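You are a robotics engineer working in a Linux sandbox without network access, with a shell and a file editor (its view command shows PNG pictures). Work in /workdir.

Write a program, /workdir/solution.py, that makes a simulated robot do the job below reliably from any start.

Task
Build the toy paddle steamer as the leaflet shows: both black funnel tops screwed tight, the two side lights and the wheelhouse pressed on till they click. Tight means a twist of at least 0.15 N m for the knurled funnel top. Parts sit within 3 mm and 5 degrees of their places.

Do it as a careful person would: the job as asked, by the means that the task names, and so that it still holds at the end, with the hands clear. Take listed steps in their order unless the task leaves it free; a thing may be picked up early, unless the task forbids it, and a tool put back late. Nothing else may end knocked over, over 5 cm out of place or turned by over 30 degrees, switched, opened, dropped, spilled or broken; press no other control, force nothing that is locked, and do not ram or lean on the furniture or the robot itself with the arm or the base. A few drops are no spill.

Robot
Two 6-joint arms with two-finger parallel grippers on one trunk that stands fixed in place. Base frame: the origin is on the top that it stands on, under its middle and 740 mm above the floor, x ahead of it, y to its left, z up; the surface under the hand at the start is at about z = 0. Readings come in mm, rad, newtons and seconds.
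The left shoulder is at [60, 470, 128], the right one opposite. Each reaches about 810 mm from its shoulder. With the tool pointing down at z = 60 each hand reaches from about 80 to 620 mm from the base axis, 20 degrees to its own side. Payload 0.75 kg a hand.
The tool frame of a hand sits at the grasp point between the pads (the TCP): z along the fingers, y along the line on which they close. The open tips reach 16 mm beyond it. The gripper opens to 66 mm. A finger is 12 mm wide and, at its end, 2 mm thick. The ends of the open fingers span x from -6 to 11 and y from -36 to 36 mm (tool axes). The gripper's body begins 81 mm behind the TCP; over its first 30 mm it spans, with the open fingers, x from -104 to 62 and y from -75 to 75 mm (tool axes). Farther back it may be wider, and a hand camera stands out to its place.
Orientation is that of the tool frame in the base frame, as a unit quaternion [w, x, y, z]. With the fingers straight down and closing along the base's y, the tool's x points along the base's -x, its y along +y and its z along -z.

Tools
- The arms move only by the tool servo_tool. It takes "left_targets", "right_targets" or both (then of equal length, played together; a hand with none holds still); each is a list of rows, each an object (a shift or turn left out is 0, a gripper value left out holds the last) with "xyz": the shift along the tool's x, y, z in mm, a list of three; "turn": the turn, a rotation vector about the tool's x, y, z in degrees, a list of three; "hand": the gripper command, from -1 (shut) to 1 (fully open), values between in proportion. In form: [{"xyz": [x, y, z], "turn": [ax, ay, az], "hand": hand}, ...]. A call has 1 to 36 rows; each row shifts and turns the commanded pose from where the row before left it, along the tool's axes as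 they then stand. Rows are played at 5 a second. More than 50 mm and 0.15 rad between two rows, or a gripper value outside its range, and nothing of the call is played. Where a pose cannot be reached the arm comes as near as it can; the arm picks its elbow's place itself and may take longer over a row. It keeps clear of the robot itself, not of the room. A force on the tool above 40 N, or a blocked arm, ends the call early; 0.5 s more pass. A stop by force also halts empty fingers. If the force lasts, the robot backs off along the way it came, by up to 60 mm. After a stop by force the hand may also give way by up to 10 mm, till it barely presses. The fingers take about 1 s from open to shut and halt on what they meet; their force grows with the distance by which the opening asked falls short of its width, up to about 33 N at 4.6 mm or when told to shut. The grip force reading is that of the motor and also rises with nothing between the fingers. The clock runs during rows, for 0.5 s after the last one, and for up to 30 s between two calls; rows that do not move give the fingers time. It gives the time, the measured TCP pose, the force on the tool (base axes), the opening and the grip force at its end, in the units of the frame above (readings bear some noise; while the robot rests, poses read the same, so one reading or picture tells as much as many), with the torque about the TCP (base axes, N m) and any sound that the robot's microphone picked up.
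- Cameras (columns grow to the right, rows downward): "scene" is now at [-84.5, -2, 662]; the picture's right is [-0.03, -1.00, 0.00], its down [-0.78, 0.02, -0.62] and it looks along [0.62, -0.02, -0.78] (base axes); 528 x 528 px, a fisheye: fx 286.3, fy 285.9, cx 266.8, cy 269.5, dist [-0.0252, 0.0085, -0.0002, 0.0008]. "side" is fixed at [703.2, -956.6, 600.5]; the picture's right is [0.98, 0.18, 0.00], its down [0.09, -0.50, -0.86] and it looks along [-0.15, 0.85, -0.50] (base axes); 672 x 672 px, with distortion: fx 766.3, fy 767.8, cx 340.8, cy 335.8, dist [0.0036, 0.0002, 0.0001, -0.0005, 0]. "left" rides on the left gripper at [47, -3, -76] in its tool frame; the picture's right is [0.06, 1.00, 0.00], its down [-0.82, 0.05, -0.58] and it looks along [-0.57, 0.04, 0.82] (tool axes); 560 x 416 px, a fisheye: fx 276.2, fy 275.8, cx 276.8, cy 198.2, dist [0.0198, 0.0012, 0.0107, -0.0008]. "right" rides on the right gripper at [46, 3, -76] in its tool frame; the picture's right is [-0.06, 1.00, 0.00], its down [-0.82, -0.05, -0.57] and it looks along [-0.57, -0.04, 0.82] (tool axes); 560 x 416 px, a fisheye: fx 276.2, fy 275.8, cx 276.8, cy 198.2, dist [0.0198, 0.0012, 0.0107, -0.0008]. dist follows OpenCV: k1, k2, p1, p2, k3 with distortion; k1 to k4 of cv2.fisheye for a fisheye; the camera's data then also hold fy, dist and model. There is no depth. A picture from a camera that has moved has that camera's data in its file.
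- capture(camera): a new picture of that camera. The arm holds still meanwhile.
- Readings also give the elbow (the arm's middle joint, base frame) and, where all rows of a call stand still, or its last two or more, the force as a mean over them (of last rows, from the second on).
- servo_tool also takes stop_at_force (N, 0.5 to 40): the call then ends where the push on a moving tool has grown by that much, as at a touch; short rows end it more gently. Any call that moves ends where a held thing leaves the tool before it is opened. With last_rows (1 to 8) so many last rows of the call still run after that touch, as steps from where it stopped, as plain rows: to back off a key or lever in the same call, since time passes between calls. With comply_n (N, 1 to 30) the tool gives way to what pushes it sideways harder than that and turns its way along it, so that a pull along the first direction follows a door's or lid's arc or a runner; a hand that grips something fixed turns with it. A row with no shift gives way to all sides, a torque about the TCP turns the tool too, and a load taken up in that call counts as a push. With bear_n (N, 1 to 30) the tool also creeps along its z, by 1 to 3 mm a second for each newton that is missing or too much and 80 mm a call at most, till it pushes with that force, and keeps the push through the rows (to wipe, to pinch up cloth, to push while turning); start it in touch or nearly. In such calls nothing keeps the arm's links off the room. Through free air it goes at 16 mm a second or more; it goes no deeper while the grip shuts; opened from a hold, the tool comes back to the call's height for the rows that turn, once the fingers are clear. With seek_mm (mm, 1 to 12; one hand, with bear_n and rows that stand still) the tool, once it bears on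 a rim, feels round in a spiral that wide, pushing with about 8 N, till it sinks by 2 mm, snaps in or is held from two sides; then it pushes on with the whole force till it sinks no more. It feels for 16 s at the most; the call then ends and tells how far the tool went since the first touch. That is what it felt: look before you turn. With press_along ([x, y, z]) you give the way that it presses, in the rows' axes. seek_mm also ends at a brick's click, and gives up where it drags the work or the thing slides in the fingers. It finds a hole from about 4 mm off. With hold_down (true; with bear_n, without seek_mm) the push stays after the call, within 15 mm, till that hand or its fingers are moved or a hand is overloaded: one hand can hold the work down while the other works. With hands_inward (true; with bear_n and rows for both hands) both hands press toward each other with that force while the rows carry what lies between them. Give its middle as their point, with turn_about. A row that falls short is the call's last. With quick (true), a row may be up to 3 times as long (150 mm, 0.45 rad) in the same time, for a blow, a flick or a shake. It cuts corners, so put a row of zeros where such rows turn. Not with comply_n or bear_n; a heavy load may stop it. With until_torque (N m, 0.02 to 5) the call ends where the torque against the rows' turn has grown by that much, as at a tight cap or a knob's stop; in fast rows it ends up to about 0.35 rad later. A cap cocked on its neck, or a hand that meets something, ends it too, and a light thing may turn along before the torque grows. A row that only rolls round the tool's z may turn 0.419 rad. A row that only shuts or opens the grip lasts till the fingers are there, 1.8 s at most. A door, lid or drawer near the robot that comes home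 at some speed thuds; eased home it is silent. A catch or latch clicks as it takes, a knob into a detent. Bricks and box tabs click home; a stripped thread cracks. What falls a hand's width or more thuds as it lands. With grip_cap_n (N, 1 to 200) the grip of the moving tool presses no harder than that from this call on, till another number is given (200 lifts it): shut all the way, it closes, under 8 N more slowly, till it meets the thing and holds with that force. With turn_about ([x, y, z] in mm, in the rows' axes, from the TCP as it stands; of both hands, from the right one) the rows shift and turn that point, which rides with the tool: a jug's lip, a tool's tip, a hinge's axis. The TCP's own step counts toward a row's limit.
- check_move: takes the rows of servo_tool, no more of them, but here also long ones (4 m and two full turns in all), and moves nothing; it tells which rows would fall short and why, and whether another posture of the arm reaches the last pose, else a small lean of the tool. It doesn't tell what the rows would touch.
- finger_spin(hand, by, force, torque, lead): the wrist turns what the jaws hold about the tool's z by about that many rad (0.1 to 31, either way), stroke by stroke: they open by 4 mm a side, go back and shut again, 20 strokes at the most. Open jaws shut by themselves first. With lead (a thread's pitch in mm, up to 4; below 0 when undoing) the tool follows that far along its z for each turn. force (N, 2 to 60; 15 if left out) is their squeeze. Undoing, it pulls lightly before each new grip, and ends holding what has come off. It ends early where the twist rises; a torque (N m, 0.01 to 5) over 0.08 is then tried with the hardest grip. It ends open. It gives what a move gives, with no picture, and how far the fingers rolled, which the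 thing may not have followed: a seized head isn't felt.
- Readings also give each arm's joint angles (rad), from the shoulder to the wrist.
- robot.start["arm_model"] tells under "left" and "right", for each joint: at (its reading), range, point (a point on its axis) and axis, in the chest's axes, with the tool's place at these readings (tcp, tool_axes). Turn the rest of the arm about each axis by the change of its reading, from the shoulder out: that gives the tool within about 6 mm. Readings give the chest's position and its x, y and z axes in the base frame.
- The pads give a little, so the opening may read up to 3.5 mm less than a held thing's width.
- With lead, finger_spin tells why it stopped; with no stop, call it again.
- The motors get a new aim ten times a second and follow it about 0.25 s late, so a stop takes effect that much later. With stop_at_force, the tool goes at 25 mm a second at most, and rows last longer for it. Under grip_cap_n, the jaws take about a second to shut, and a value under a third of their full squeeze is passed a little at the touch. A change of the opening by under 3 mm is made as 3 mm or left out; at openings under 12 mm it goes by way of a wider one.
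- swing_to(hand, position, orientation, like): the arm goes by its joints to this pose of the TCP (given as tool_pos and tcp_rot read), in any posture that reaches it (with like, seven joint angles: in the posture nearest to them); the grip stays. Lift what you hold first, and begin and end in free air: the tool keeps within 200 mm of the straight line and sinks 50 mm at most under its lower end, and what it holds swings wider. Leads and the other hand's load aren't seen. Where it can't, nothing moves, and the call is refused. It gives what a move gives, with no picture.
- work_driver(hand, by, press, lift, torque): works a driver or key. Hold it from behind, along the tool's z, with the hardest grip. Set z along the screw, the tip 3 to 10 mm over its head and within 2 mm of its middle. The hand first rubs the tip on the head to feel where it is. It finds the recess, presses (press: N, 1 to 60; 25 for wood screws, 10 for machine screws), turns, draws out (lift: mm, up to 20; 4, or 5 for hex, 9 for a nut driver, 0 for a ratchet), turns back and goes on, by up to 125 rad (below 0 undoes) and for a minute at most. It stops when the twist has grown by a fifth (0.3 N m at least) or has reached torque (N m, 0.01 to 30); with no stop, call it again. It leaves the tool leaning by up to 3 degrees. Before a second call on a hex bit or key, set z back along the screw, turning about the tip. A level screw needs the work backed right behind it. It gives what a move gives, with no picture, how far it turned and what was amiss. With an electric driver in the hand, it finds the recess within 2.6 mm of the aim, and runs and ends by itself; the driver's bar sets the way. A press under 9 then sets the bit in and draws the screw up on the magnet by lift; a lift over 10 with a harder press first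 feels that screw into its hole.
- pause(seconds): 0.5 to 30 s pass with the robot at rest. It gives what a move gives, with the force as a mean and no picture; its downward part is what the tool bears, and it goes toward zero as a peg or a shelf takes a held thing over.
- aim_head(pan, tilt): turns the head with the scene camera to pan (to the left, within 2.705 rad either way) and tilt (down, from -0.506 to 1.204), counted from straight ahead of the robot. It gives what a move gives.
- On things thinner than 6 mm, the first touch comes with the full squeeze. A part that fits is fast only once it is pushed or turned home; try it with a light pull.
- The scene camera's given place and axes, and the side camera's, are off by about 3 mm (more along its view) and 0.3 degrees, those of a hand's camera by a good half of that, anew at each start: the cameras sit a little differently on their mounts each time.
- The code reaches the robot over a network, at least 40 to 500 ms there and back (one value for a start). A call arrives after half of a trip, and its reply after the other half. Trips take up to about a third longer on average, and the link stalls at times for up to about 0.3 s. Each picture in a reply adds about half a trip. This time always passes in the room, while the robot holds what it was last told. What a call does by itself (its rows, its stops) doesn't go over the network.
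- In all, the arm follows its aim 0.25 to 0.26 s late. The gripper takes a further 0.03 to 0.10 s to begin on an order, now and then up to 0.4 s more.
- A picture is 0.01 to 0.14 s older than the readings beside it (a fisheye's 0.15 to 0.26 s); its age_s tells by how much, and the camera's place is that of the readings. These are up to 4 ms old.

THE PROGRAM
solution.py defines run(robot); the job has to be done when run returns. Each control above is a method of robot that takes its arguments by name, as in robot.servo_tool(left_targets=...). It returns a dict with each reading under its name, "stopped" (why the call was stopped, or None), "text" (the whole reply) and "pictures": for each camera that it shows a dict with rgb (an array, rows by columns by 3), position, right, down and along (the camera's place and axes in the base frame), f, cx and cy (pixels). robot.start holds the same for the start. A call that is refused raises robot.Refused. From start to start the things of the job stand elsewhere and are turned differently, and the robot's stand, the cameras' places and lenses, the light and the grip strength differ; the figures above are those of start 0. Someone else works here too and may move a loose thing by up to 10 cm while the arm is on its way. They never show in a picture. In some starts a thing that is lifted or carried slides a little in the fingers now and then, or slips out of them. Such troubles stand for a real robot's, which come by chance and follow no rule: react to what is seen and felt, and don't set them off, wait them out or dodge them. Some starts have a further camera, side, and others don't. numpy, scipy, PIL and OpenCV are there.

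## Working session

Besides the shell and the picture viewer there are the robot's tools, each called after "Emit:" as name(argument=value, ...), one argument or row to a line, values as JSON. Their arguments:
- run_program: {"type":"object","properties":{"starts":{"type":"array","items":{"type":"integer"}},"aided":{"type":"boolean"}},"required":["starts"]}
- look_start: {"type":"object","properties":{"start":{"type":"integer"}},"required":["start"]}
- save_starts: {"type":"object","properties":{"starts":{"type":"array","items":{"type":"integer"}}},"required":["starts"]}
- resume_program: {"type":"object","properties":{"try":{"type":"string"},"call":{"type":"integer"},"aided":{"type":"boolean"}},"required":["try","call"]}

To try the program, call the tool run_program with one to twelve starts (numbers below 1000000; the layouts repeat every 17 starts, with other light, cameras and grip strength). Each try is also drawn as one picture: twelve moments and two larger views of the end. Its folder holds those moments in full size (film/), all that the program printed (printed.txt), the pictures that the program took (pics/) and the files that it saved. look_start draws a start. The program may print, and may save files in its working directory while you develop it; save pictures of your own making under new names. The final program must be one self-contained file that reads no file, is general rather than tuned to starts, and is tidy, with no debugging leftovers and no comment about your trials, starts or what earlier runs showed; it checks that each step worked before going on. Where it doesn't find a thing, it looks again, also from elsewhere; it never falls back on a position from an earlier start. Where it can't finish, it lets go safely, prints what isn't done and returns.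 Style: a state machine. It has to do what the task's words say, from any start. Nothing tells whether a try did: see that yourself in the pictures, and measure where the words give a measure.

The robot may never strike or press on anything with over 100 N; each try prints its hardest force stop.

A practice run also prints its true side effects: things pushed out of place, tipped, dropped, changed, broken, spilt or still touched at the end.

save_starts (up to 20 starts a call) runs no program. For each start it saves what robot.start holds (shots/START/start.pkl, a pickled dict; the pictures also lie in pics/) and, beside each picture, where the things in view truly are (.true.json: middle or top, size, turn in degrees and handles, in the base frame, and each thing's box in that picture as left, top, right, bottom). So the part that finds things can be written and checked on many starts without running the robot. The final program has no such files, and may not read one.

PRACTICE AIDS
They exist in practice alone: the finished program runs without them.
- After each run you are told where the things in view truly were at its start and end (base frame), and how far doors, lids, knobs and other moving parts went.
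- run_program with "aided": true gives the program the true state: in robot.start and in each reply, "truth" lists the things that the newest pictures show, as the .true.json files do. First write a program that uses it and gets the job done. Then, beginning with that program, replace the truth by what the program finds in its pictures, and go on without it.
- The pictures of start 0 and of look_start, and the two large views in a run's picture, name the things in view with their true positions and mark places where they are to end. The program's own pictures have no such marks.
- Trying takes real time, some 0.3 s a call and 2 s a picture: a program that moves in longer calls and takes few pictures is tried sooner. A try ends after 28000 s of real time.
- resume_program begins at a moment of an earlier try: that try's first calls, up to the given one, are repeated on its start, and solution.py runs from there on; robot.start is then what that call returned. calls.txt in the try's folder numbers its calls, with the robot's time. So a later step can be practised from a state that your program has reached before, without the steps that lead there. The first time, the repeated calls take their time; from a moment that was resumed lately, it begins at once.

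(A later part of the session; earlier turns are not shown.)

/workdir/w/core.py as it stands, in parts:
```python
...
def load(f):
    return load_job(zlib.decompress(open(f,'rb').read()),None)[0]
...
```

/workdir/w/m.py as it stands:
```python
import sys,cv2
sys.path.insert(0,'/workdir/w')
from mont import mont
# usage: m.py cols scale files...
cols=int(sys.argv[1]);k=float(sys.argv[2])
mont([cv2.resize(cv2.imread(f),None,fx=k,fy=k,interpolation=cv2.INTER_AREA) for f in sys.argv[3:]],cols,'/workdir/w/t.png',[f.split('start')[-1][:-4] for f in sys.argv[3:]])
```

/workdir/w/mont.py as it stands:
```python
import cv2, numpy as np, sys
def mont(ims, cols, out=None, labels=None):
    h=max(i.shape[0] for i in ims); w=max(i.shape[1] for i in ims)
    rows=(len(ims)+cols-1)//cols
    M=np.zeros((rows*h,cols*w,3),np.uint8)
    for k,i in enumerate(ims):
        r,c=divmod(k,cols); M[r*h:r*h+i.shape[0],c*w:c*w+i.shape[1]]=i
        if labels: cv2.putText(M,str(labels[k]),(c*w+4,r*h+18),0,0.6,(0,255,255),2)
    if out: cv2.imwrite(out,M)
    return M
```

```bash
cd /workdir; ls runs | grep -E "start(5|22|39|56|73|90)$"; ls shots 2>/dev/null | tr '\n' ' '; grep -n "tray_wall_under" -A16 src/i_world.py; grep -n "def left_its_place" -A14 src/h_see.py; ls w | tr '\n' ' '
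```

```text
011_start5
021_start22
022_start22
023_start22
024_start22
026_start39
035_start5
036_start5
037_start5
038_start5
0 1 10 11 12 13 14 15 16 2 3 4 5 6 7 8 9 71:    def tray_wall_under(self, thing):
72-        """The tray whose wall a round thing stands astride of, if any."""
73-        T = thing.pose()
74-        for tray in self.known() if thing.kind.round and T[2, 2] > 0.9 and T[2, 3] < 9 else ():
75-            beyond = np.abs(apply(inverse(tray.pose()), T[:3, 3])) - tray.kind.shape.high
76-            if tray.kind in TRAYS and -6.5 < beyond[:2].max() < 3.5:
77-                return tray
78-        return None
79-
80-    def view(self, name, data):
81-        """Takes in a picture from the head's camera or a hand's."""
82-        picture = Picture(data)
83-        arm = next((arm for arm in self.arms if arm.name == name), None)
84-        if arm:
85-            arm.note_pose(picture.read_pose @ inverse(arm.mount))
86-            camera = arm.camera
87-        else:
236:    def left_its_place(self, thing):
237-        fit = self.try_pose(thing, thing.pose(), 1)
238-        return fit.count > 22 and not fit.good
239-
240-    def missed(self, thing):
241-        """Whether a thing should have shown well, but is not where it is believed to be."""
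242-        return thing in self.fits and self.fits[thing].count > 22 and not self.fits[thing].good
243-
244-    def blobs(self, paint):
245-        """Patches of a paint that nothing known accounts for, the largest first.
246-
247-        Each comes as its pixel count, some of its rays, and whether it is in whole view.
248-        """
249-        for v, u in self.picture.regions(paint):
250-            sample = np.random.default_rng(0).choice(len(u), min(len(u), 150), replace=False)
ba.py ba1.pkl build.py cmp.py col_0.pkl col_1.pkl core.py dev.py dry.py e.py e1.py e2.py e3.py e4.py e5.py e60.py e61.py e62.py e63.py e64.py e65.py ed.py exlib.py f1.txt f2.txt fake.py fk.sh fk_011_start1.txt fk_011_start2.txt fk_011_start3.txt fk_011_start4.txt fk_014_start10.txt fk_014_start11.txt fk_014_start12.txt fk_014_start13.txt fk_014_start14.txt fk_014_start15.txt fk_014_start16.txt fk_014_start6.txt fk_014_start7.txt fk_014_start8.txt fk_014_start9.txt fk_021_start17.txt fk_032_start81.txt fk_039_start69.txt fk_039_start76.txt fk_039_start84.txt geo.py jd.py kin0.py lg.sh lights.pkl lights2.pkl m.py maps.py mast.py mock.py mont.py o1.txt o2.txt o67.txt p1.py p2.py p3.py p4.py par.json plot.py rect.py reg.py reg_A_0.pkl reg_A_1.pkl reg_B_0.pkl reg_B_1.pkl reg_a_0.pkl reg_a_1.pkl reg_b_0.pkl reg_b_1.pkl reg_c_0.pkl reg_c_1.pkl regcmp.py resurvey.py rum.py s1.py s2.py s3.py s4.py s5.py s6.py s7.py s8.py s9.py scene_a.png shapes.py side_a.png side_b.png side_c.png stats.py t.png t.py t0x.png t1.py t10.py t11.py t12.py t13.py t14.py t15.py t16.py t17.py t18.py t19.py t2.png t2.py t20.py t21.py t22.py t23.py t24.py t3.py t30.py t31.py t32.py t33.py t34.py t35.py t36.py t37.py t38.py t39.py t4.py t40.py t41.py t42.py t43.py t44.py t45.py t46.py t47.py t48.py t49.py t5.py t50.py t51.py t52.py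 t53.py t54.npy t54.py t55.py t56.py t57.py t58.py t59.py t6.py t60.py t61.py t62.py t63.py t6x.png t7.py t8.py t9.py tune.py two.sh x1.py x2.py x3.py x4.py x5.py x6.py x7.py x8.py x9.py x_thumb.py x_thumb2.py x_thumb3.py xskip.py 
```

```bash
cd /workdir; cat src/e_parts.py
```

```text
# ---------------------------------------------------------------------------
# The toy's parts (x toward the bow, z up), how they rest and how to hold them
# ---------------------------------------------------------------------------

DOWN = turn(1, np.pi)
SPINS = turn(2, rad(np.arange(0, 360, 15)))
HALF_TURNS = turn(2, np.array([0, np.pi]))
NO_TURN = np.eye(4)[None]
PAD_MIDDLE = 3.0


class Kind:
    """A sort of thing: its shape, the patches of paint that give it away, and its grips.

    A patch is {paint: (x, z, area)}. A pinch is (x, z, width, dislike); depth is how far
    along the fingers it lies. A thing without spins is round, and with a length it can also
    be held end to end. Rough is how far the shape may be from the real one.
    """

    def __init__(self, shape, patches, pinches=(), depth=13, spins=None, rests=(), rough=0.15, length=0,
                 across=PAD_MIDDLE, hover=45.0):
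        self.shape, self.patches, self.rough, self.hover = shape, patches, rough, hover
        self.large = bool(shape.radius > 65)
        self.round = spins is None and bool(pinches)
        self.same = SPINS if self.round else NO_TURN
        self.rests = [raised(T, -apply(T, shape.points)[:, 2].min()) for T in rests or [np.eye(4)]]
        self.probes = shape.points[np.unique(shape.points // 9, axis=0, return_index=True)[1]]
        if pinches:
            spins = NO_TURN if spins is None else spins
            tilts = rad(np.arange(-140, 141, 10) if self.round else np.arange(-60, 61, 10))
            pinch, spin, tilt = grid(np.arange(len(pinches)), np.arange(len(spins)), tilts)
            x, z, self.widths, self.dislikes = np.array(pinches, float)[pinch].T
            self.grips = pose(np.c_[x, 0 * x, z]) @ spins[spin] @ turn(1, -tilt) @ DOWN
            if length:
                ends = pose((0, 0, length / 2)) @ turn(0, np.array([1, -1]) * np.pi / 2) @ DOWN
                self.grips = np.concatenate([self.grips, ends])
                self.widths, self.dislikes = np.r_[self.widths, length, length], np.r_[self.dislikes, 1, 1]
            self.grips = self.grips @ pose((-across, 0, -depth))

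    def landings(self, rest):
        """Tilts from a resting pose at which a thing may be let go, with their costs; it rights itself."""
        if not self.round or rest[2, 2] < 0.5:
            return [(UPRIGHT, 0.5 * self.round)]
        radius = self.shape.high[0]
        angle = min(0.35, 0.55 * np.arctan2(radius, self.shape.centre[2]))
        return [(UPRIGHT, 0)] + [(raised(turn(1, side * angle), radius * np.sin(angle)), 0.8) for side in (-1, 1)]


UPRIGHT, LYING, INVERTED = np.eye(4), turn(1, np.pi / 2), turn(1, np.pi)
ROD_X, ROD_TOP, TRAY_FLOOR = 28, 134.5, 4
ROD_HOLES = [(-ROD_X, 0, 4.9, HOLE), (ROD_X, 0, 4.9, HOLE)]
BOILER_HOLE = (0, 0, 14.7, HOLE)


def hull_shape():
    plan = np.array(mirrored([(-88, 50), (75, 50), (95, 48), (117, 42.7), (140, 33.1), (156, 23.3),
                              (165, 16.3), (174.8, 0)]))
    inset = np.c_[np.where(plan[:, 0] > 150, 1, -1 * (plan[:, 0] < 0)), np.sign(plan[:, 1])]
    solids = [prism(plan, 20.4, 33, BLUE, BOILER_HOLE, (57, 40, 9.3, RED), (57, -40, 9.3, GREEN)),
              prism(plan - inset, 0, 30, RED)]
    for side in (-1, 1):
        fork = (side * 28.4, side * 41.3)
        solids += [box((-144, -88), fork, (6.5, 24.5), RED), box((-144, -134.5), fork, (24.5, 37), RED),
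                   box((-123, -88), fork, (24.5, 32.5), RED), rod(3.1, 33, 42, STEEL, 57, side * 40),
                   Lathe([(0, 33, STEEL), (4.55, 33, STEEL), (4.55, 123, STEEL), (4, 124, STEEL),
                          (4, ROD_TOP - 1, STEEL), (3, ROD_TOP, STEEL), (0, ROD_TOP, STEEL)], side * ROD_X, 0, 3)]
    return Shape(*solids)


def deck_shape():
    plan = mirrored([(-82.2, 29.2), (110, 29.2), (124, 27.9), (135, 23.8), (147, 16.6), (154, 9.8), (158.8, 0)])
    socket = Lathe([(0, 8, TAN), (7.6, 8, TAN), (7.6, 27.4, TAN), (4.3, 27.4, TAN), (0, 27.4, HOLE)], 139.3)
    return Shape(prism(plan, 0, 8, TAN, BOILER_HOLE, *ROD_HOLES), socket,
                 rod(3, 8, 15.7, TAN, -69), rod(3, 8, 15.7, TAN, 108))


def tray_shape(x, y, *fittings):
    walls = [box((12 - x, x - 12), (side * y, side * (y - 3)), (1, 13.1), TEAL, spacing=7) for side in (-1, 1)]
    walls += [box((side * x, side * (x - 3)), (12 - y, y - 12), (1, 13.1), TEAL, spacing=7) for side in (-1, 1)]
    corner = np.array([x, y]) - [(0, 12), (3, 12), (3.5, 3.5), (12, 3), (12, 0)]
    walls += [prism(corner * sides, 1, 13.1, TEAL, spacing=7) for sides in mirrored([(-1, 1), (1, 1)])]
    return Shape(prism(rounded(-x, x, y, 12), 0, TRAY_FLOOR, TEAL, spacing=7), *walls, *fittings)


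def lathe(*profile, spacing=2.0):
    return Shape(Lathe(profile, spacing=spacing))


def flat_pinches(places, middle, z, width):
    return [(x, z, width, ((x - middle) / 45) ** 2) for x in places]


def light_kind(paint):
    shape = lathe((0, 0, HOLE), (7.9, 0, HOLE), (7.9, 15, paint), (5.8, 21.7, paint), (0, 22.8, paint), spacing=1.5)
    return Kind(shape, {paint: (0, 11, 300)}, [(0, 10, 16, 0)], rests=[UPRIGHT, LYING], length=22.8)


def figure_kind(paint, cap):
    shape = lathe((0, 0, paint), (9.25, 0, paint), (9.25, 14.4, paint), (7.2, 24, paint), (8, 26.5, SKIN),
                  (8, 32, SKIN), (8.4, 32.1, WHITE), (cap, 37.5, WHITE), (0, 37.5, WHITE))
    return Kind(shape, {paint: (0, 11, 280)}, [(0, 13, 18.5, 0), (0, 33, 16.5, 1.5)], rests=[UPRIGHT, LYING])


def mast_shape():
    pole = Lathe([(0, 0, PALE), (4, 0, PALE), (4, 46, PALE), (9, 46, BLUE), (9, 57.8, BLUE),
                  (4, 57.8, BLUE), (4, 99, PALE), (3, 100, PALE), (0, 100, PALE)])
    flag = [(x, y, z) for x, z in ((-3, 77), (-3, 96), (-25, 85.5), (-25, 86.5)) for y in (-0.7, 0.7)]
    return Shape(pole, Block(flag, RED, spacing=1.2))


HULL = Kind(hull_shape(), {BLUE: (30, 32, 20000)},
            [(x, z, 9.1, z / 80 + 3 * (x < 0)) for x in (-ROD_X, ROD_X) for z in (52, 97, 132.5)], 8, SPINS)
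BOILER = Kind(lathe((0, 0, GREY), (13.8, 0, GREY), (13.8, 35.5, GREY), (10.8, 41, GREY), (6.1, 41, GREY),
                    (0, 41, ORANGE)), {ORANGE: (0, 41, 115), GREY: (0, 21, 950)}, [(0, 31, 28, 0)], rests=[UPRIGHT, LYING])
WHEEL = Kind(Shape(rod(23.2, -24.7, 24.7, YELLOW, spacing=3), rod(4.1, 24.7, 41, WHITE), rod(4.1, -41, -24.7, WHITE)),
             {YELLOW: (0, 0, 2200)}, [(0, 0, 46, 0)], depth=3, rests=[LYING], rough=0.3)
WHEEL.same = np.concatenate([SPINS, INVERTED @ SPINS])
DECK = Kind(deck_shape(), {TAN: (35, 7, 11000)}, flat_pinches(range(-60, 106, 15), 35, 3.5, 58.4), 15, HALF_TURNS)
CABIN = Kind(Shape(prism(rounded(-46.2, 88.1, 23.2, 6), 0, 34, WHITE, BOILER_HOLE, *ROD_HOLES)),
             {WHITE: (23, 25, 6500)}, flat_pinches(range(-30, 76, 15), 25, 22, 46.4), 13, HALF_TURNS)
ROOF = Kind(Shape(prism(rounded(-52, 94.1, 28, 7.7), 0, 7.2, BLUE, *ROD_HOLES), rod(3.8, 7.2, 17.3, BLUE, 72)),
            {BLUE: (21, 6, 7500)}, flat_pinches(range(-30, 76, 15), 21, 3.0, 56), 15, HALF_TURNS)
FUNNEL = Kind(lathe((0, 0, HOLE), (5, 0, HOLE), (11.8, 0, YELLOW), (11.8, 39, YELLOW), (10.8, 40, YELLOW),
                    (5, 40, YELLOW), (0, 40, HOLE)),
              {YELLOW: (0, 20, 800)}, [(0, 24, 23.6, 0)], rests=[UPRIGHT, LYING])
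TOP = Kind(lathe(*[(r, z, GLOSSY_BLACK) for r, z in ((0, 0), (14.25, 0), (14.25, 14.5), (13.2, 15.5), (0, 15.5))]),
           {BLACK: (0, 8, 720), GLOSSY_BLACK: (0, 8, 720)}, [(0, 8, 28.5, 0)], depth=11, rests=[UPRIGHT, LYING],
           across=0, hover=30)
HOUSE = Kind(lathe((0, 0, PALE), (16.4, 0, PALE), (16.4, 11.7, PALE), (16.4, 21.6, BLACK), (16.4, 24.2, PALE),
                   (17.4, 24.2, RED), (17.4, 25.4, RED), (8.3, 29, RED), (0, 29.8, RED)),
             {RED: (0, 27, 780)}, [(0, 12, 32.8, 0)], rests=[UPRIGHT, LYING])
RING = Kind(lathe(*[(12.7 + 4.5 * np.sin(a), 4.5 - 4.5 * np.cos(a), ORANGE) for a in np.linspace(0, 2 * np.pi, 17)]),
            {ORANGE: (0, 4.5, 650)}, [(0, 3.5, 34, 0)], depth=15)
MAST = Kind(mast_shape(), {BLUE: (0, 52, 250)}, [(0, 51, 18, 0), (0, 70, 8, 1.5)], spins=SPINS)
SMALL_TRAY = Kind(tray_shape(130.3, 100.2, rod(9, 4, 24, TEAL, -92, 60)), {TEAL: (0, 5, 42000)}, rough=3)
BIG_TRAY = Kind(tray_shape(145, 133.2), {TEAL: (0, 5, 50000)}, rough=3)
EASEL = Kind(Shape(box((0, 188), (-210, 210), (0, 2), PALE, spacing=8),
                   Block([(x + t, y, z) for x, z in ((188, 0), (44, 260)) for t in (0, 3) for y in (-210, 210)],
                         PALE, spacing=8)), {PALE: (70, 2, 55000)}, rough=3)
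BIN = Kind(Shape(Block([(x, y, 0) for x, y in rounded(-119, 119, 77, 20)]
                       + [(x, y, 60) for x, y in rounded(-135, 135, 106, 25)], BLUE, spacing=8),
                 box((-115, 115), (-85, 85), (55, 72), UNSEEN, spacing=30)), {BLUE: (0, 35, 35000)}, rough=5)
TRAYS, PLATES = (SMALL_TRAY, BIG_TRAY), (DECK, ROOF)
FURNITURE = TRAYS + (EASEL, BIN)

THINGS = {
    "hull": HULL, "big tray": BIG_TRAY, "small tray": SMALL_TRAY, "easel": EASEL, "first bin": BIN, "second bin": BIN,
    "boiler": BOILER, "paddle wheel": WHEEL, "deck": DECK, "cabin": CABIN, "roof": ROOF,
    "green light": light_kind(GREEN), "red light": light_kind(RED), "aft funnel": FUNNEL, "fore funnel": FUNNEL,
    "aft top": TOP, "fore top": TOP, "wheelhouse": HOUSE, "sailor": figure_kind(GREEN, 6.6),
    "captain": figure_kind(BLUE, 8.3), "life ring": RING, "mast": MAST,
}


class Step:
    """One step of the leaflet: a part's seat on another, and how far it slides down to get there.

    Drop is how much of that way it may go on its own where the fingers cannot follow.
    """

    def __init__(self, part, base, place, slide, fastening=None, drop=0, axes=UPRIGHT):
        self.part, self.base, self.seat = part, base, pose(place) @ axes
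        self.slide, self.fastening, self.drop = slide, fastening, drop
        self.care = 6 if fastening else 1


PRESSED, SCREWED = "pressed", "screwed"
HULL_STEPS = [
    Step("boiler", "hull", (0, 0, 20.4), 12.6, drop=8),
    Step("paddle wheel", "hull", (-128.2, 0, 29), 30, axes=turn(0, np.pi / 2)),
    Step("green light", "hull", (57, -40, 33), 9, PRESSED),
    Step("red light", "hull", (57, 40, 33), 9, PRESSED),
    Step("deck", "hull", (0, 0, 33.6), ROD_TOP - 33.6, drop=8),
    Step("cabin", "hull", (0, 0, 41.7), ROD_TOP - 41.7),
    Step("roof", "hull", (0, 0, 76.2), ROD_TOP - 76.2, drop=4),
]
TOPSIDE_STEPS = [
    Step("aft funnel", "hull", (-ROD_X, 0, 83.5), ROD_TOP - 83.5),
    Step("fore funnel", "hull", (ROD_X, 0, 83.5), ROD_TOP - 83.5),
    Step("aft top", "hull", (-ROD_X, 0, 123.5), ROD_TOP - 123.5, SCREWED),
    Step("fore top", "hull", (ROD_X, 0, 123.5), ROD_TOP - 123.5, SCREWED),
    Step("wheelhouse", "roof", (72, 0, 7.2), 10.1, PRESSED),
    Step("sailor", "deck", (-69, 0, 8), 7.7),
    Step("captain", "deck", (108, 0, 8), 7.7),
    Step("life ring", "deck", (139.3, 0, 8), 19.4, drop=12),
    Step("mast", "deck", (139.3, 0, 8), 19.4),
]
STEPS = HULL_STEPS + TOPSIDE_STEPS
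```

```bash
cd /workdir; for r in 035_start5 036_start5 037_start5 038_start5; do echo == $r; ls runs/$r | grep -v "^[vws][0-9]" | tr '\n' ' '; cat runs/$r/printed.txt | tail -5; done; ls runs/038_start5/v*.jpg | wc -l; grep -n "green light" runs/038_start5/dev.txt | head -20 | cut -c1-200; python - <<'E'
import json,glob
for f in sorted(glob.glob('/workdir/shots/5/**/*.true.json',recursive=True))[:1]:
    d=json.load(open(f))
    for t in (d if isinstance(d,list) else d.get('things',d)):
        print(t)
E
```

```text
== 035_start5
calls.pkl calls.txt dev.txt film film.png pics printed.txt solution.py t 79 calls 41 pics 11 real 99 left 1
== 036_start5
calls.pkl calls.txt dev.txt film film.png p017.jpg p018.jpg p019.jpg p020.jpg p021.jpg p022.jpg p023.jpg p024.jpg p025.jpg p026.jpg pics printed.txt solution.py setback 56 take green light the hand does not get to the thing
t 197 calls 131 pics 26 real 241 left 1
== 037_start5
calls.pkl calls.txt dev.txt film film.png pics printed.txt solution.py setback 44 take green light the thing is not where it was
t 86 calls 44 pics 12 real 7 left 1
== 038_start5
calls.pkl calls.txt dev.txt film film.png p014.jpg p015.jpg p016.jpg p017.jpg p018.jpg p019.jpg pics printed.txt solution.py t 174 calls 74 pics 19 real 368 left 1
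2
1:[41 0] TAKE green light try 1.0 h -25.2 [597.8 -80.7 -67.4]
3:[44 86]   FLIPPED green light
{'name': 'steamer hull', 'centre': [600.0, -97.0, 68.0], 'size': [318.0, 100.0, 135.0], 'yaw': -68.0, 'tilt': 0, 'foot_top_z': [0.0, 135.0], 'box': [73, 187, 241, 306]}
{'name': 'toy boiler', 'centre': [534.0, -374.0, 25.0], 'size': [28.0, 28.0, 41.0], 'yaw': 93.0, 'tilt': 0, 'foot_top_z': [4.0, 45.0]}
{'name': 'paddle wheel', 'centre': [629.0, -370.0, 27.0], 'size': [47.0, 47.0, 82.0], 'yaw': 93.0, 'tilt': 90, 'foot_top_z': [4.0, 51.0], 'box': [24, 231, 43, 262]}
{'name': 'steamer deck', 'centre': [373.0, -488.0, 22.0], 'size': [240.0, 58.0, 28.0], 'yaw': -82.0, 'tilt': 13, 'foot_top_z': [0.0, 45.0], 'box': [-48, 86, -16, 139]}
{'name': 'steamer cabin', 'centre': [637.0, -502.0, 21.0], 'size': [134.0, 46.0, 34.0], 'yaw': 93.0, 'tilt': 0, 'foot_top_z': [4.0, 38.0]}
{'name': 'cabin roof', 'centre': [542.0, -497.0, 21.0], 'size': [146.0, 56.0, 18.0], 'yaw': 93.0, 'tilt': 0, 'foot_top_z': [12.0, 30.0]}
{'name': 'steamer funnel', 'centre': [409.0, 69.0, 20.0], 'size': [24.0, 23.0, 40.0], 'yaw': 47.0, 'tilt': 0, 'foot_top_z': [0.0, 40.0], 'box': [227, 109, 251, 140]}
{'name': 'steamer funnel', 'centre': [458.0, 156.0, 24.0], 'size': [24.0, 23.0, 40.0], 'yaw': -30.0, 'tilt': 0, 'foot_top_z': [4.0, 44.0], 'box': [299, 149, 323, 181]}
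{'name': 'life ring', 'centre': [589.0, 263.0, 9.0], 'size': [35.0, 33.0, 9.0], 'yaw': 15.0, 'tilt': 0, 'foot_top_z': [4.0, 13.0], 'box': [353, 225, 374, 242]}
{'name': 'flag mast', 'centre': [458.0, 257.0, 54.0], 'size': [18.0, 18.0, 100.0], 'yaw': 90.0, 'tilt': 0, 'foot_top_z': [4.0, 104.0]}
{'name': 'toy captain', 'centre': [666.0, 177.0, 23.0], 'size': [19.0, 19.0, 38.0], 'yaw': 170.0, 'tilt': 0, 'foot_top_z': [4.0, 42.0], 'box': [300, 260, 314, 284]}
{'name': 'toy sailor', 'centre': [562.0, 191.0, 23.0], 'size': [19.0, 19.0, 38.0], 'yaw': -161.0, 'tilt': 0, 'foot_top_z': [4.0, 42.0], 'box': [317, 214, 333, 239]}
{'name': 'knurled funnel top', 'centre': [564.0, 127.0, 12.0], 'size': [29.0, 29.0, 16.0], 'yaw': -89.0, 'tilt': 0, 'foot_top_z': [4.0, 20.0], 'box': [272, 213, 292, 235]}
{'name': 'knurled funnel top', 'centre': [519.0, 195.0, 12.0], 'size': [29.0, 29.0, 16.0], 'yaw': 90.0, 'tilt': 0, 'foot_top_z': [4.0, 20.0], 'box': [321, 188, 343, 211]}
{'name': 'red side light', 'centre': [526.0, 144.0, 12.0], 'size': [16.0, 16.0, 23.0], 'yaw': -150.0, 'tilt': 90, 'foot_top_z': [4.0, 20.0], 'box': [286, 193, 302, 211]}
{'name': 'green side light', 'centre': [643.0, 97.0, 17.0], 'size': [16.0, 16.0, 23.0], 'yaw': 135.0, 'tilt': 0, 'foot_top_z': [5.0, 28.0], 'box': [256, 253, 266, 268]}
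```

```bash
cd /workdir/w; cat ../runs/036_start5/dev.txt | cut -c1-200 | head -120; echo; cat ../runs/038_start5/dev.txt | cut -c1-200; ls *.py | grep "^x" | xargs ls -lt | head -4
```

```text
[41 0] TAKE green light try 1.0 h -25.2 [597.8 -80.7 -67.4]
[42 80]     travel l 4 at [632. 101.  64.] q [-67 103  54  36 111 -78] off [1.9 3.6 0. ] bias [ -1   7 -10   4   3  -3]
[44 82]   look v012 left hull:0.71 wheelho:0.71 captain:0.58 greenli:0.60 smalltr:0.43
[45 83]     slide l by [ 14.7  -1.7 -21.7] off [-14.2   1.4  22.2] ang 157 F [-14.9  11.5  -0.9]
[46 84]     slide l by [ 14.2  -1.4 -22.2] off [-13.4   0.9  21.8] ang 155 F [-15.2  11.2  -0.7]
[47 85]     slide l by [ 13.4  -0.9 -21.8] off [-13.4   0.8  21.9] ang 155 F [-14.8  11.4  -1.1]
[48 86]     slide l by [ 13.4  -0.8 -21.9] off [-13.3   0.8  21.9] ang 155 F [-14.4  11.6  -0.6]
[49 86]     slide l by [ 13.3  -0.8 -21.9] off [-13.3   0.7  21.9] ang 155 F [-13.9  11.2  -0.4]
[50 87]     slide l by [ 13.3  -0.7 -21.9] off [-13.3   0.7  21.9] ang 155 F [-13.6  10.2   0.3]
[51 88]     slide l by [ 13.3  -0.7 -21.9] off [-13.3   0.7  21.9] ang 155 F [-12.7  10.3  -0.6]
[51 88]     settled 1.5 in 6 off [-13.3   0.7  21.9] ang 155
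[52 89]     slide l by [ 23.4   1.1 -36.7] off [-21.2  -0.8  29.9] ang 141 F [-13.4  11.3  -1.3]
[53 90]     slide l by [ 21.2   0.8 -29.9] off [-20.6  -0.3  28.4] ang 135 F [-13.    9.8  -0.9]
[54 90]     slide l by [ 20.6   0.3 -28.4] off [-19.9  -1.   29.3] ang 135 F [ 2.3 -2.5  2.7]
[55 91]     slide l by [ 19.9   1.  -29.3] off [-19.9  -1.   29.2] ang 135 F [ 2.4 -1.7  2.5]
[56 92]     slide l by [ 19.9   1.  -29.2] off [-19.9  -1.   29. ] ang 135 F [ 2.  -1.9  0.9]
[56 92]     settled 0.9 in 4 off [-19.9  -1.   29. ] ang 135
[56 92] SETBACK the hand does not get to the thing
[56 92] RECOVER green light try 1.0 h -24.8 [598.  -81.  -67.4]
[57 93]     push 0 moved [0.1 0.4 4.4] F [ 5.1 -4.5  0.2]
[58 94]     fingers 35.5 -> 36.0
[59 96]     slide l by [-24.9  -1.2  37.5] off [-1.1  0.9 -1.7] ang 7 F [ 17.7 -13.4   0.4]
[59 96] CHOOSE green light try 1.0 h -24.8 [598.  -81.  -67.4]
[59 96]   course 16.0 (18, [array([598., -81., -67.]), array([ 490.,   -9., -169.])]) cost 4.5 now 10.1 1.4s
[59 96]   course 60.0 (18, [array([598., -81., -67.]), array([ 490.,   -9., -169.])]) cost 10.0 now 10.1 1.4s
[59 96]   towing hull right cost 5.9 lean 30 griptilt 30 w 9.1 at [ 608. -108.   60.] stop None (14, [array([598., -81., -67.]), array([ 526.,  -45., -145.])])
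[59 96] TOW green light try 2.0 h -24.8 [598.  -81.  -67.4]
[60 104]     travel l 13 at [363. 476. 242.] q [  0 -19 174   1 159  -1] off [1.9 0.5 1.5] bias [ 1 -6  9  0 -1  2]
[61 106]     travel r 12 at [ 592. -125.   99.] q [ 49  72  99  30  99 -48] off [-2.2  0.5 -0.7] bias [ 1  3 -3  0 -1  2]
[63 108]   look v013 right hull:0.64 greenli:0.33! smalltr:0.45
[64 109]     slide r by [ 10.1  10.3 -23.5] off [ 0.8  0.6 -1.9] ang 1 F [-13.   -7.   -0.6]
[64 109]     settled 1.5 in 0 off [ 0.8  0.6 -1.9] ang 1
[65 111]     slide r by [  4.7   6.5 -13.7] off [-0.9 -0.7 -1.1] ang 1 F [-14.1  -8.6   0. ]
[68 113]     settled 0.9 in 3 off [-0.7  0.6 -1.5] ang 7
[69 114]     fingers 0.0 -> 8.4
[70 116]     slide r by [-0. -0. 16.] off [-1.  -0.8 -6.9] ang 18 F [-1.4 -1.8 -7.9]
[71 117]     slide r by [1.  0.6 6.8] off [-0.8 -1.  -6.9] ang 16 F [21.2 11.7 -4.3]
[72 118]     slide r by [0.8 1.  6.9] off [-0.3 -1.6 -3.9] ang 11 F [21.1 11.3 -3.2]
[72 118]     settled 2 in 2 off [-0.3 -1.6 -3.9] ang 11
[74 128]     travel r 46 at [502. -60.  78.] q [ 88  89  74 -43 142 142] off [0.1 0.8 2.7] bias [ 2 -9 -3  1 -5  0]
[74 128]     settled 2 in 0 off [0.2 0.7 2.7] ang 22
[75 129]     slide r by [ -0.2  -0.7 -12.7] off [-2.3  2.8 -1.5] ang 16 F [-2.  -2.9 -0.3]
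[76 131]     settled 2 in 2 off [-0.3 -1.2 -3.4] ang 11
[77 132]     slide r by [-0.  -0.  -4.5] off [0.  1.4 2.4] ang 7 F [2.9 2.8 3.3] touch
[78 133]     push 0 moved [ 0.5  0.5 -0. ] F [ 3.6  4.2 -2.6]
[79 134]     fingers 17.9 -> 18.4
[80 136]     slide r by [-20.3   9.9  38.9] off [0.2 1.4 5.1] ang 14 F [-0.6 -0.5 -4.5]
[82 137]   FLIPPED green light
[82 137]   look v014 right hull:0.66 greenli:0.67 smalltr:0.49
[82 137] CHOOSE green light try 1.0 h -29.7 [ 526.   -44.8 -145.2]
[82 137] INSPECT green light try 2.0 h -29.7 [ 526.   -44.8 -145.2]
[83 145]     travel r 23 at [ 367. -474.  244.] q [  0 -20 174  -1 158   0] off [ 2.1 -2.1  5.3] bias [ 1 -3  0 -1 -1 -4]
[84 148]     travel l 12 at [619. 175. 122.] q [-33  78  83 -58 117 106] off [-3.   1.3  1. ] bias [ 1 -3  5 -1 -2  1]
[86 149]   look v015 left hull:0.61 aftfunn:0.57 captain:0.74 paddlew:0.53 greenli:0.79 redligh:0.95 cabin:0.81 roof:0.39! smalltr:0.58 bigtray:0.69
[86 149]   plan green light left cost 4.1 lean 30 griptilt 30 w 16.0 at [642. 101.  26.] stop None 0.1s
[86 149] TAKE green light try 2.0 h -29.3 [ 525.9  -44.9 -145.2]
[87 153]     travel l 14 at [615.  99.  61.] q [-69  94  72  39 103 -84] off [-0.4  1.1  0.9] bias [0 0 0 0 0 1]
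[89 154]   look v016 left hull:0.62 wheelho:0.74 captain:0.89 greenli:0.74 smalltr:0.47
[90 156]     slide l by [ 15.5   0.7 -23.1] off [-0.3 -0.1 -1.7] ang 4 F [-16.1  11.4  -0.2]
[90 156]     settled 1.5 in 0 off [-0.3 -0.1 -1.7] ang 4
[91 157]     slide l by [ 10.4   0.1 -13.2] off [-0.2  0.6  0. ] ang 2 F [-16.   13.    0.7]
[91 157]     settled 0.9 in 0 off [-0.2  0.6  0. ] ang 2
[92 158]     fingers 0.0 -> 15.2
[95 161] PEEK gripped tool [641.4 100.   22.9] F [-14.2  10.8   1.9] Tq [ -6.  -9. -13.] w 15.2 ('green sid', [643.0, 97.0, 17.0], 0, 135.0) ('toy capta', [666.0, 177.0, 23.0], 0, 170.0)
[96 162]     slide l by [-0.1 -0.3  5. ] off [0.4 0.5 1.7] ang 17 F [ 16.8 -12.2  -0.9] touch
[99 164] PEEK inward 0.15 tool [641.8 102.4  29.8] F [12.5 -9.6 -1.3] Tq [75. 10. -2.] w 15.6 ('green sid', [644.0, 98.0, 23.0], 3, 135.0) ('toy capta', [667.0, 178.0, 27.0], 2, 170.0)
[100 166]     slide l by [-0.5 -0.9 -2.2] off [2.2 0.9 7.9] ang 28 F [ 12.8 -10.2   1.4] touch
[103 168] PEEK inward 0.30 tool [643.5 104.5  35.5] F [12.1 -9.6  1.7] Tq [114.  17.   9.] w 17.6 ('green sid', [646.0, 98.0, 28.0], 4, 136.0) ('toy capta', [668.0, 179.0, 30.0], 3, 171.0)
[104 169]     slide l by [-2.5 -1.1 -8.4] off [ 3.   1.  10.2] ang 35 F [12.4 -7.4  3.1] touch
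[107 172] PEEK inward 0.42 tool [644.  106.3  37.2] F [11.9 -8.2  1.3] Tq [118.  11.   0.] w 19.6 ('green sid', [647.0, 98.0, 29.0], 5, 136.0) ('toy capta', [669.0, 179.0, 30.0], 4, 171.0)
[108 174]     slide l by [ -3.   -0.4 -10.6] off [ 0.9  0.3 -0.1] ang 19 F [-15.1  12.9   1. ] touch
[111 176] PEEK inward 0.00 tool [642.1 100.4  27.8] F [-13.1  11.4   0.2] Tq [-26.  -2.   3.] w 15.2 ('green sid', [645.0, 97.0, 17.0], 1, 135.0) ('toy capta', [667.0, 178.0, 23.0], 0, 170.0)
[112 178]     slide l by [-0.7 -0.2  0.6] off [ 0.   0.6 -0.3] ang 12 F [ 16.1 -12.9  -3.1] touch
[115 180] PEEK long 0.15 tool [639.1 100.5  27. ] F [ 14.1 -12.   -4. ] Tq [-5.  4.  3.] w 15.2 ('green sid', [644.0, 97.0, 17.0], 2, 135.0) ('toy capta', [667.0, 178.0, 23.0], 0, 170.0)
[116 181]     slide l by [ 0.4 -0.6  0.8] off [ 0.   0.3 -0.6] ang 13 F [ 14.2 -12.1  -2.9] touch
[119 184] PEEK long 0.30 tool [637.4  99.7  25.7] F [ 11.  -10.2  -5.2] Tq [ 1. 10. 13.] w 15.2 ('green sid', [645.0, 97.0, 17.0], 2, 135.0) ('toy capta', [668.0, 177.0, 23.0], 0, 170.0)
[120 186]     slide l by [-0.2  0.1 -0.3] off [ 0.4 -0.8 -0.2] ang 7 F [-15.2  11.1   0. ] touch
[123 188] PEEK long 0.00 tool [641.6  99.4  27.7] F [-13.6   9.5   1. ] Tq [  2. -12.  -6.] w 14.8 ('green sid', [644.0, 96.0, 17.0], 1, 135.0) ('toy capta', [667.0, 177.0, 23.0], 0, 170.0)
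[124 190]     slide l by [-0.3 -0.2  0.1] off [2.  0.6 7.8] ang 29 F [12.8 -8.6  1.1] touch
[127 193] PEEK inward 0.42 tool [643.5 105.7  34.9] F [11.9 -7.9  1.7] Tq [108.  19.   6.] w 19.6 ('green sid', [646.0, 98.0, 26.0], 5, 136.0) ('toy capta', [669.0, 178.0, 29.0], 3, 170.0)
[128 195]     slide l by [-2.5  0.2 -8.3] off [0.5 0.  0.5] ang 18 F [-14.6  12.3   0.7] touch
[131 197] PEEK inward 0.00 tool [641.6 100.1  28.4] F [-13.   10.7   0.7] Tq [-27.  -1.   5.] w 14.8 ('green sid', [644.0, 97.0, 17.0], 2, 135.0) ('toy capta', [668.0, 177.0, 23.0], 0, 170.0)
[131 197] END []

[41 0] TAKE green light try 1.0 h -25.2 [597.8 -80.7 -67.4]
[42 85]     travel l 27 at [628. 102.  65.] q [-63  99  60  21 108 262] off [-0.7 -1.5  0.9] bias [ 3  5 -4  2  0  0]
[44 86]   FLIPPED green light
[44 86]   look v012 left hull:0.58 foretop:0.93 captain:0.70 sailor:0.78 greenli:0.72 redligh:0.82 smalltr:0.84
[44 86] the thing is not where it was
[45 88]     travel l 2 at [616. 110.  56.] q [-63  91  78  22  98 259] off [ 2.2  3.1 -4.1] bias [ 1  2 -2  2 -2 -1]
[47 89]   look v013 left hull:0.57 foretop:0.91 captain:0.70 sailor:0.72 redligh:0.80 greenli:0.65 forefun:0.82 smalltr:0.72
[48 90]     slide l by [ 11.5  -7.  -18.9] off [ 0.3  0.7 -1. ] ang 6 F [-16.3  10.9   0.1]
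[48 90]     settled 1.5 in 0 off [ 0.3  0.7 -1. ] ang 6
[49 92]     slide l by [  8.5  -2.4 -14.6] off [ 0.4 -0.3 -0.5] ang 3 F [-16.6  11.3   0.1]
[49 92]     settled 0.9 in 0 off [ 0.4 -0.3 -0.5] ang 3
[50 93]     fingers 0.0 -> 14.8
[53 95] PEEK gripped tool [637.5 101.7  19.4] F [ 4.  -3.8  2.1] Tq [15.  8. 14.] w 14.8 ('green sid', [643.0, 97.0, 17.0], 0, 135.0) ('toy capta', [666.0, 178.0, 23.0], 0, 170.0)
[54 96]     slide l by [-0.1 -0.5 -3.9] off [0.1 0.2 5.2] ang 24 F [ 16.5 -11.4   0.4] touch
[57 99] PEEK diag 0.15 tool [637.7 103.2  20.6] F [ 14.  -10.7   0.1] Tq [84.  4.  8.] w 16.0 ('green sid', [644.0, 97.0, 17.0], 1, 135.0) ('toy capta', [667.0, 178.0, 24.0], 0, 170.0)
[58 100]     slide l by [ -0.1  -0.4 -11.2] off [ 1.1 -0.4 11.4] ang 41 F [13.  -9.3  2.6] touch
[61 102] PEEK diag 0.27 tool [638.9 103.8  20.6] F [12.3 -8.9  2.8] Tq [120.   5.   3.] w 17.6 ('green sid', [645.0, 97.0, 17.0], 1, 136.0) ('toy capta', [667.0, 178.0, 23.0], 0, 171.0)
[65 135] PEEK wait tool [638.9 104.7  22.1] F [ 2.5 -2.8  0.9] Tq [73. -8. -6.] w 18.0 ('green sid', [645.0, 98.0, 18.0], 2, 136.0) ('toy capta', [667.0, 179.0, 24.0], 0, 171.0)
[69 168] PEEK wait tool [639.2 105.7  22.5] F [ 0.2 -1.1  2. ] Tq [64. -5. -2.] w 18.0 ('green sid', [645.0, 99.0, 19.0], 2, 136.0) ('toy capta', [667.0, 180.0, 24.0], 0, 171.0)
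[70 170]     slide l by [-1.3 -0.9 -3.8] off [3.8 4.5 1.9] ang 9 F [-14.7  12.    1. ] touch
[71 172]     fingers 26.0 -> 25.6
[74 174] PEEK free tool [637.8 101.5  20.5] F [-6.6  4.4  1. ] Tq [10.  1. -1.] w 25.6 ('green sid', [646.0, 100.0, 17.0], 2, 137.0) ('toy capta', [667.0, 181.0, 23.0], 0, 172.0)
[74 174] END []
-rw-r--r-- 1 agent agent 2209 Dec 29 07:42 x9.py
-rw-r--r-- 1 agent agent 1749 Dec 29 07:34 x8.py
-rw-r--r-- 1 agent agent  170 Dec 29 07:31 x7.py
-rw-r--r-- 1 agent agent  376 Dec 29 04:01 x_thumb3.py
```

```bash
cd /workdir/w; python m.py 3 0.75 ../runs/036_start5/p0{17,18,19,20,21,22,23,24,25,26}.jpg ../runs/038_start5/p01{7,9}.jpg
```

```text
(no output)
```

View /workdir/w/t.png

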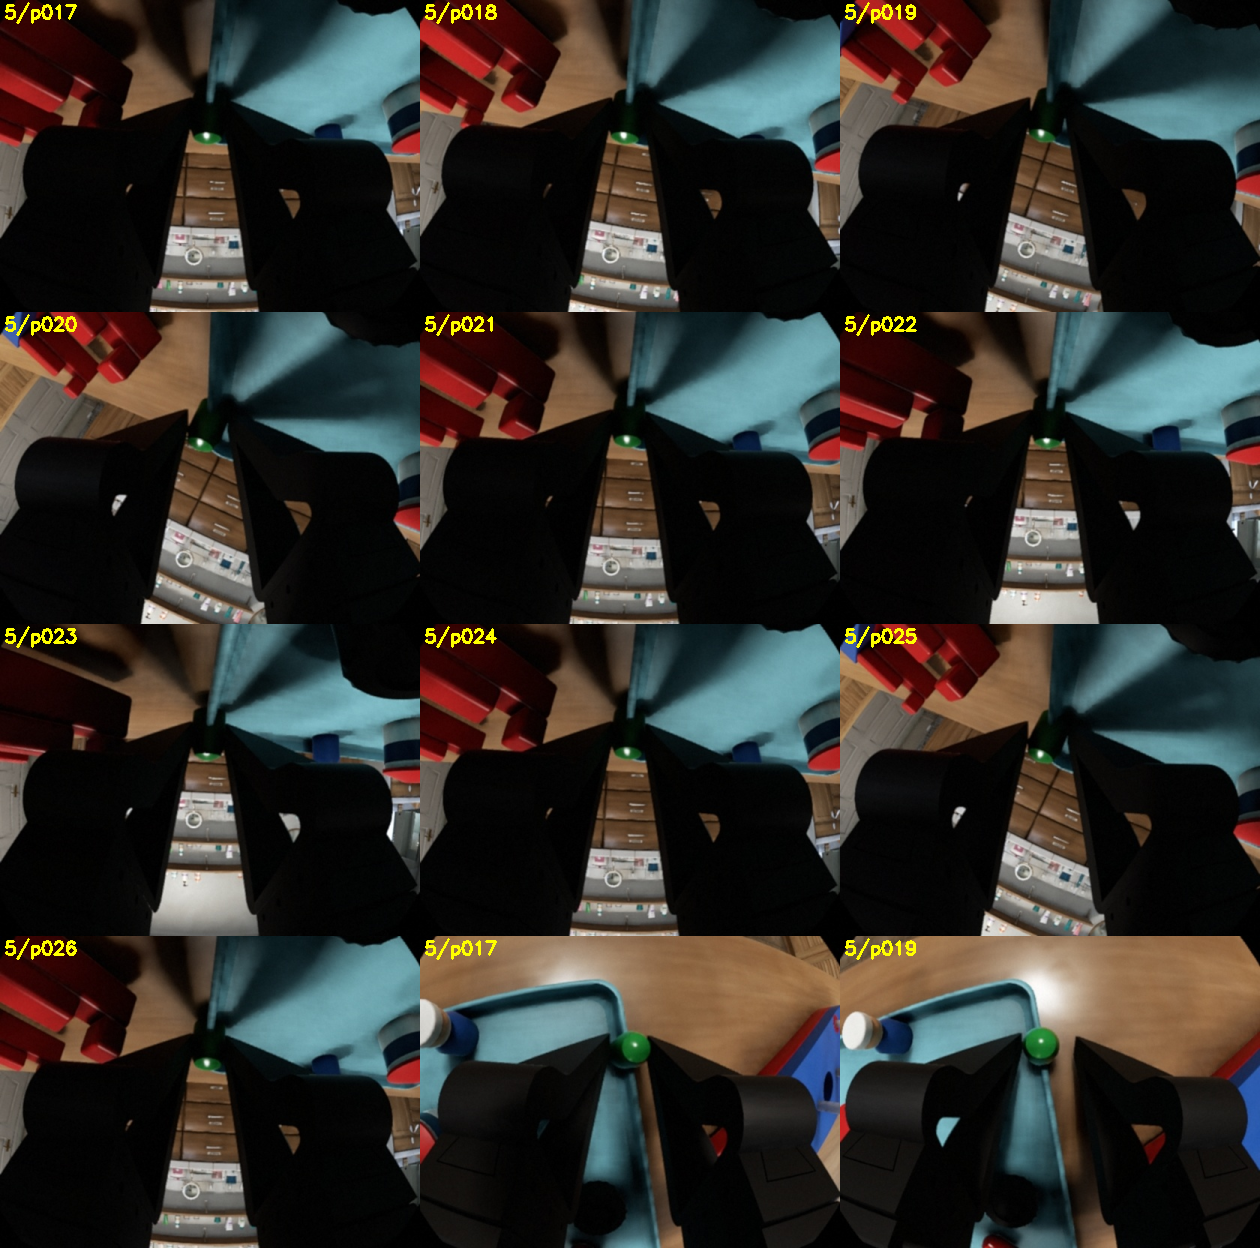

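```bash
cd /workdir/w; for r in 021_start22 022_start22 023_start22 024_start22 026_start39 035_start5; do echo == $r; grep -n -i "peek\|pull\|hold down\|wrench\|twist\|pry" ../runs/$r/dev.txt | cut -c1-220 | head -14; done; cat x7.py x8.py
```

```text
== 021_start22
== 022_start22
== 023_start22
== 024_start22
18:[171 301] PEEK [640.5 101.2  24.1] {'left': array([-0.9,  0.3,  2.9]), 'right': array([16.1, 19.5, 25.9])} 14.9
20:[174 304] PEEK [640.3 101.1  24.5] {'left': array([ -0.4,  -0.5, -10.1]), 'right': array([ 3.4,  4.3, 25.6])} 14.9
22:[177 306] PEEK [640.3  99.3  26.2] {'left': array([ 16.3, -10.9,  -8.5]), 'right': array([ 5.2,  4.6, 26.6])} 14.9
24:[180 309] PEEK [640.3  95.6  30.8] {'left': array([ 21. , -12.8,  -9.6]), 'right': array([ 3.1,  3. , 26.6])} 14.8
26:[183 311] PEEK [640.1  95.4  36.2] {'left': array([-13.2,   6.8, -14.3]), 'right': array([ 0.3,  0.1, 29.3])} 14.9
28:[186 314] PEEK [640.5  93.7  36.9] {'left': array([ 21.2, -13. , -16.4]), 'right': array([ 2. ,  1.3, 29.4])} 14.8
97:[246 437] PEEK [509.2 213.7  20.3] {'left': array([-0.9,  0.9,  8.2]), 'right': array([-5.2, -7.1, 26.3])} 10.8
99:[249 439] PEEK [509.2 213.4  20.7] {'left': array([-2.4,  2.6, -3.2]), 'right': array([-4.3, -6.4, 25.9])} 10.8
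101:[252 442] PEEK [511.6 213.   23.1] {'left': array([-2. ,  0.7, -3.8]), 'right': array([-4. , -7. , 26.1])} 10.7
140:[288 519] PEEK [542.9 184.8  32. ] {'left': array([ 0.9, -0.6, 12.9]), 'right': array([ 4.2,  4.7, 23.3])} 14.9
142:[291 522] PEEK [541.9 184.4  32.5] {'left': array([-4.7,  1.6, -0.8]), 'right': array([ 2.9,  2. , 24.5])} 14.7
144:[294 525] PEEK [540.2 183.   33. ] {'left': array([-2. ,  0.1, -3.5]), 'right': array([ 3. ,  3.2, 25.1])} 14.6
146:[297 527] PEEK [540.  181.9  35. ] {'left': array([-1.3,  0.1, -6. ]), 'right': array([ 3. ,  3.7, 25.6])} 14.6
148:[300 530] PEEK [540.4 179.3  39.2] {'left': array([ 1. , -0.2, -7.3]), 'right': array([ 2.1,  3.6, 25.7])} 14.5
== 026_start39
== 035_start5
def xchoose(self):
    self.todo = [s for s in STEPS if s.part == "green light"]; self.tries = 1
    return self.inspect
xchoose.__name__ = "choose"
Job.choose = xchoose
def xpeek(self, tag):
    self.drive.call("pause", seconds=0.5); r = self.robot.capture(camera=self.arm.name); r2 = self.drive.call("pause", seconds=0.5)
    tr = {t["name"]: t for t in (r["truth"]["things"] if isinstance(r["truth"], dict) else r["truth"])}
    dlog("PEEK", tag, "tool", self.arm.tool.pose()[:3, 3], "F", DEV["F"][self.arm.name], "Tq", np.array(r2[self.arm.name + "_torque"]) * 100, "w", self.arm.width,
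         *[(n[:9], tr[n]["centre"], tr[n]["tilt"], tr[n]["yaw"]) for n in ("green side light", "toy captain") if n in tr])
    DEV["pics"] += 1; cv2.imwrite("p%03d.jpg" % DEV["pics"], r["pictures"][self.arm.name]["rgb"][:, :, ::-1])
def about(v, p): return pose(p) @ pose((0, 0, 0), rot(np.array(v, float))) @ pose(-p)
def xgrip(self, lean=0.6):
    arm, part, drive = self.arm, self.part, self.drive
    tray = self.world.things["small tray"]
    W = pose(part.pose()[:3, 3], tray.pose()[:3, :3])
    self.carry.grip = inverse(part.pose()) @ W @ pose((0, 0, 8.5)) @ turn(1, -lean) @ DOWN @ pose((-3, 0, -11))
    self.grasp()
    W = pose(part.pose()[:3, 3], tray.pose()[:3, :3])
    part.put(arm.tool, inverse(arm.tool.pose()) @ part.pose(), sigmas((1, 0.4, 1), 0.025)); arm.held = part
    return W
def xtake(self):
    arm, part, drive = self.arm, self.part, self.drive
    W = xgrip(self); T0 = arm.tool.pose(); pivot = apply(W, (0, 0, 6))
    xpeek(self, "gripped")
    for name, axis, angles in (("inward", -W[:3, 0], (0.15, 0.3, 0.42, 0)), ("long", -W[:3, 1], (0.15, 0.3, 0)), ("inward", -W[:3, 0], (0.42, 0))):
        for a in angles:
            drive.slide(raised(about(a * axis, pivot) @ T0, 5), 5, free=False)
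            xpeek(self, "%s %.2f" % (name, a))
    return None
xtake.__name__ = "take"
Job.take = xtake
```

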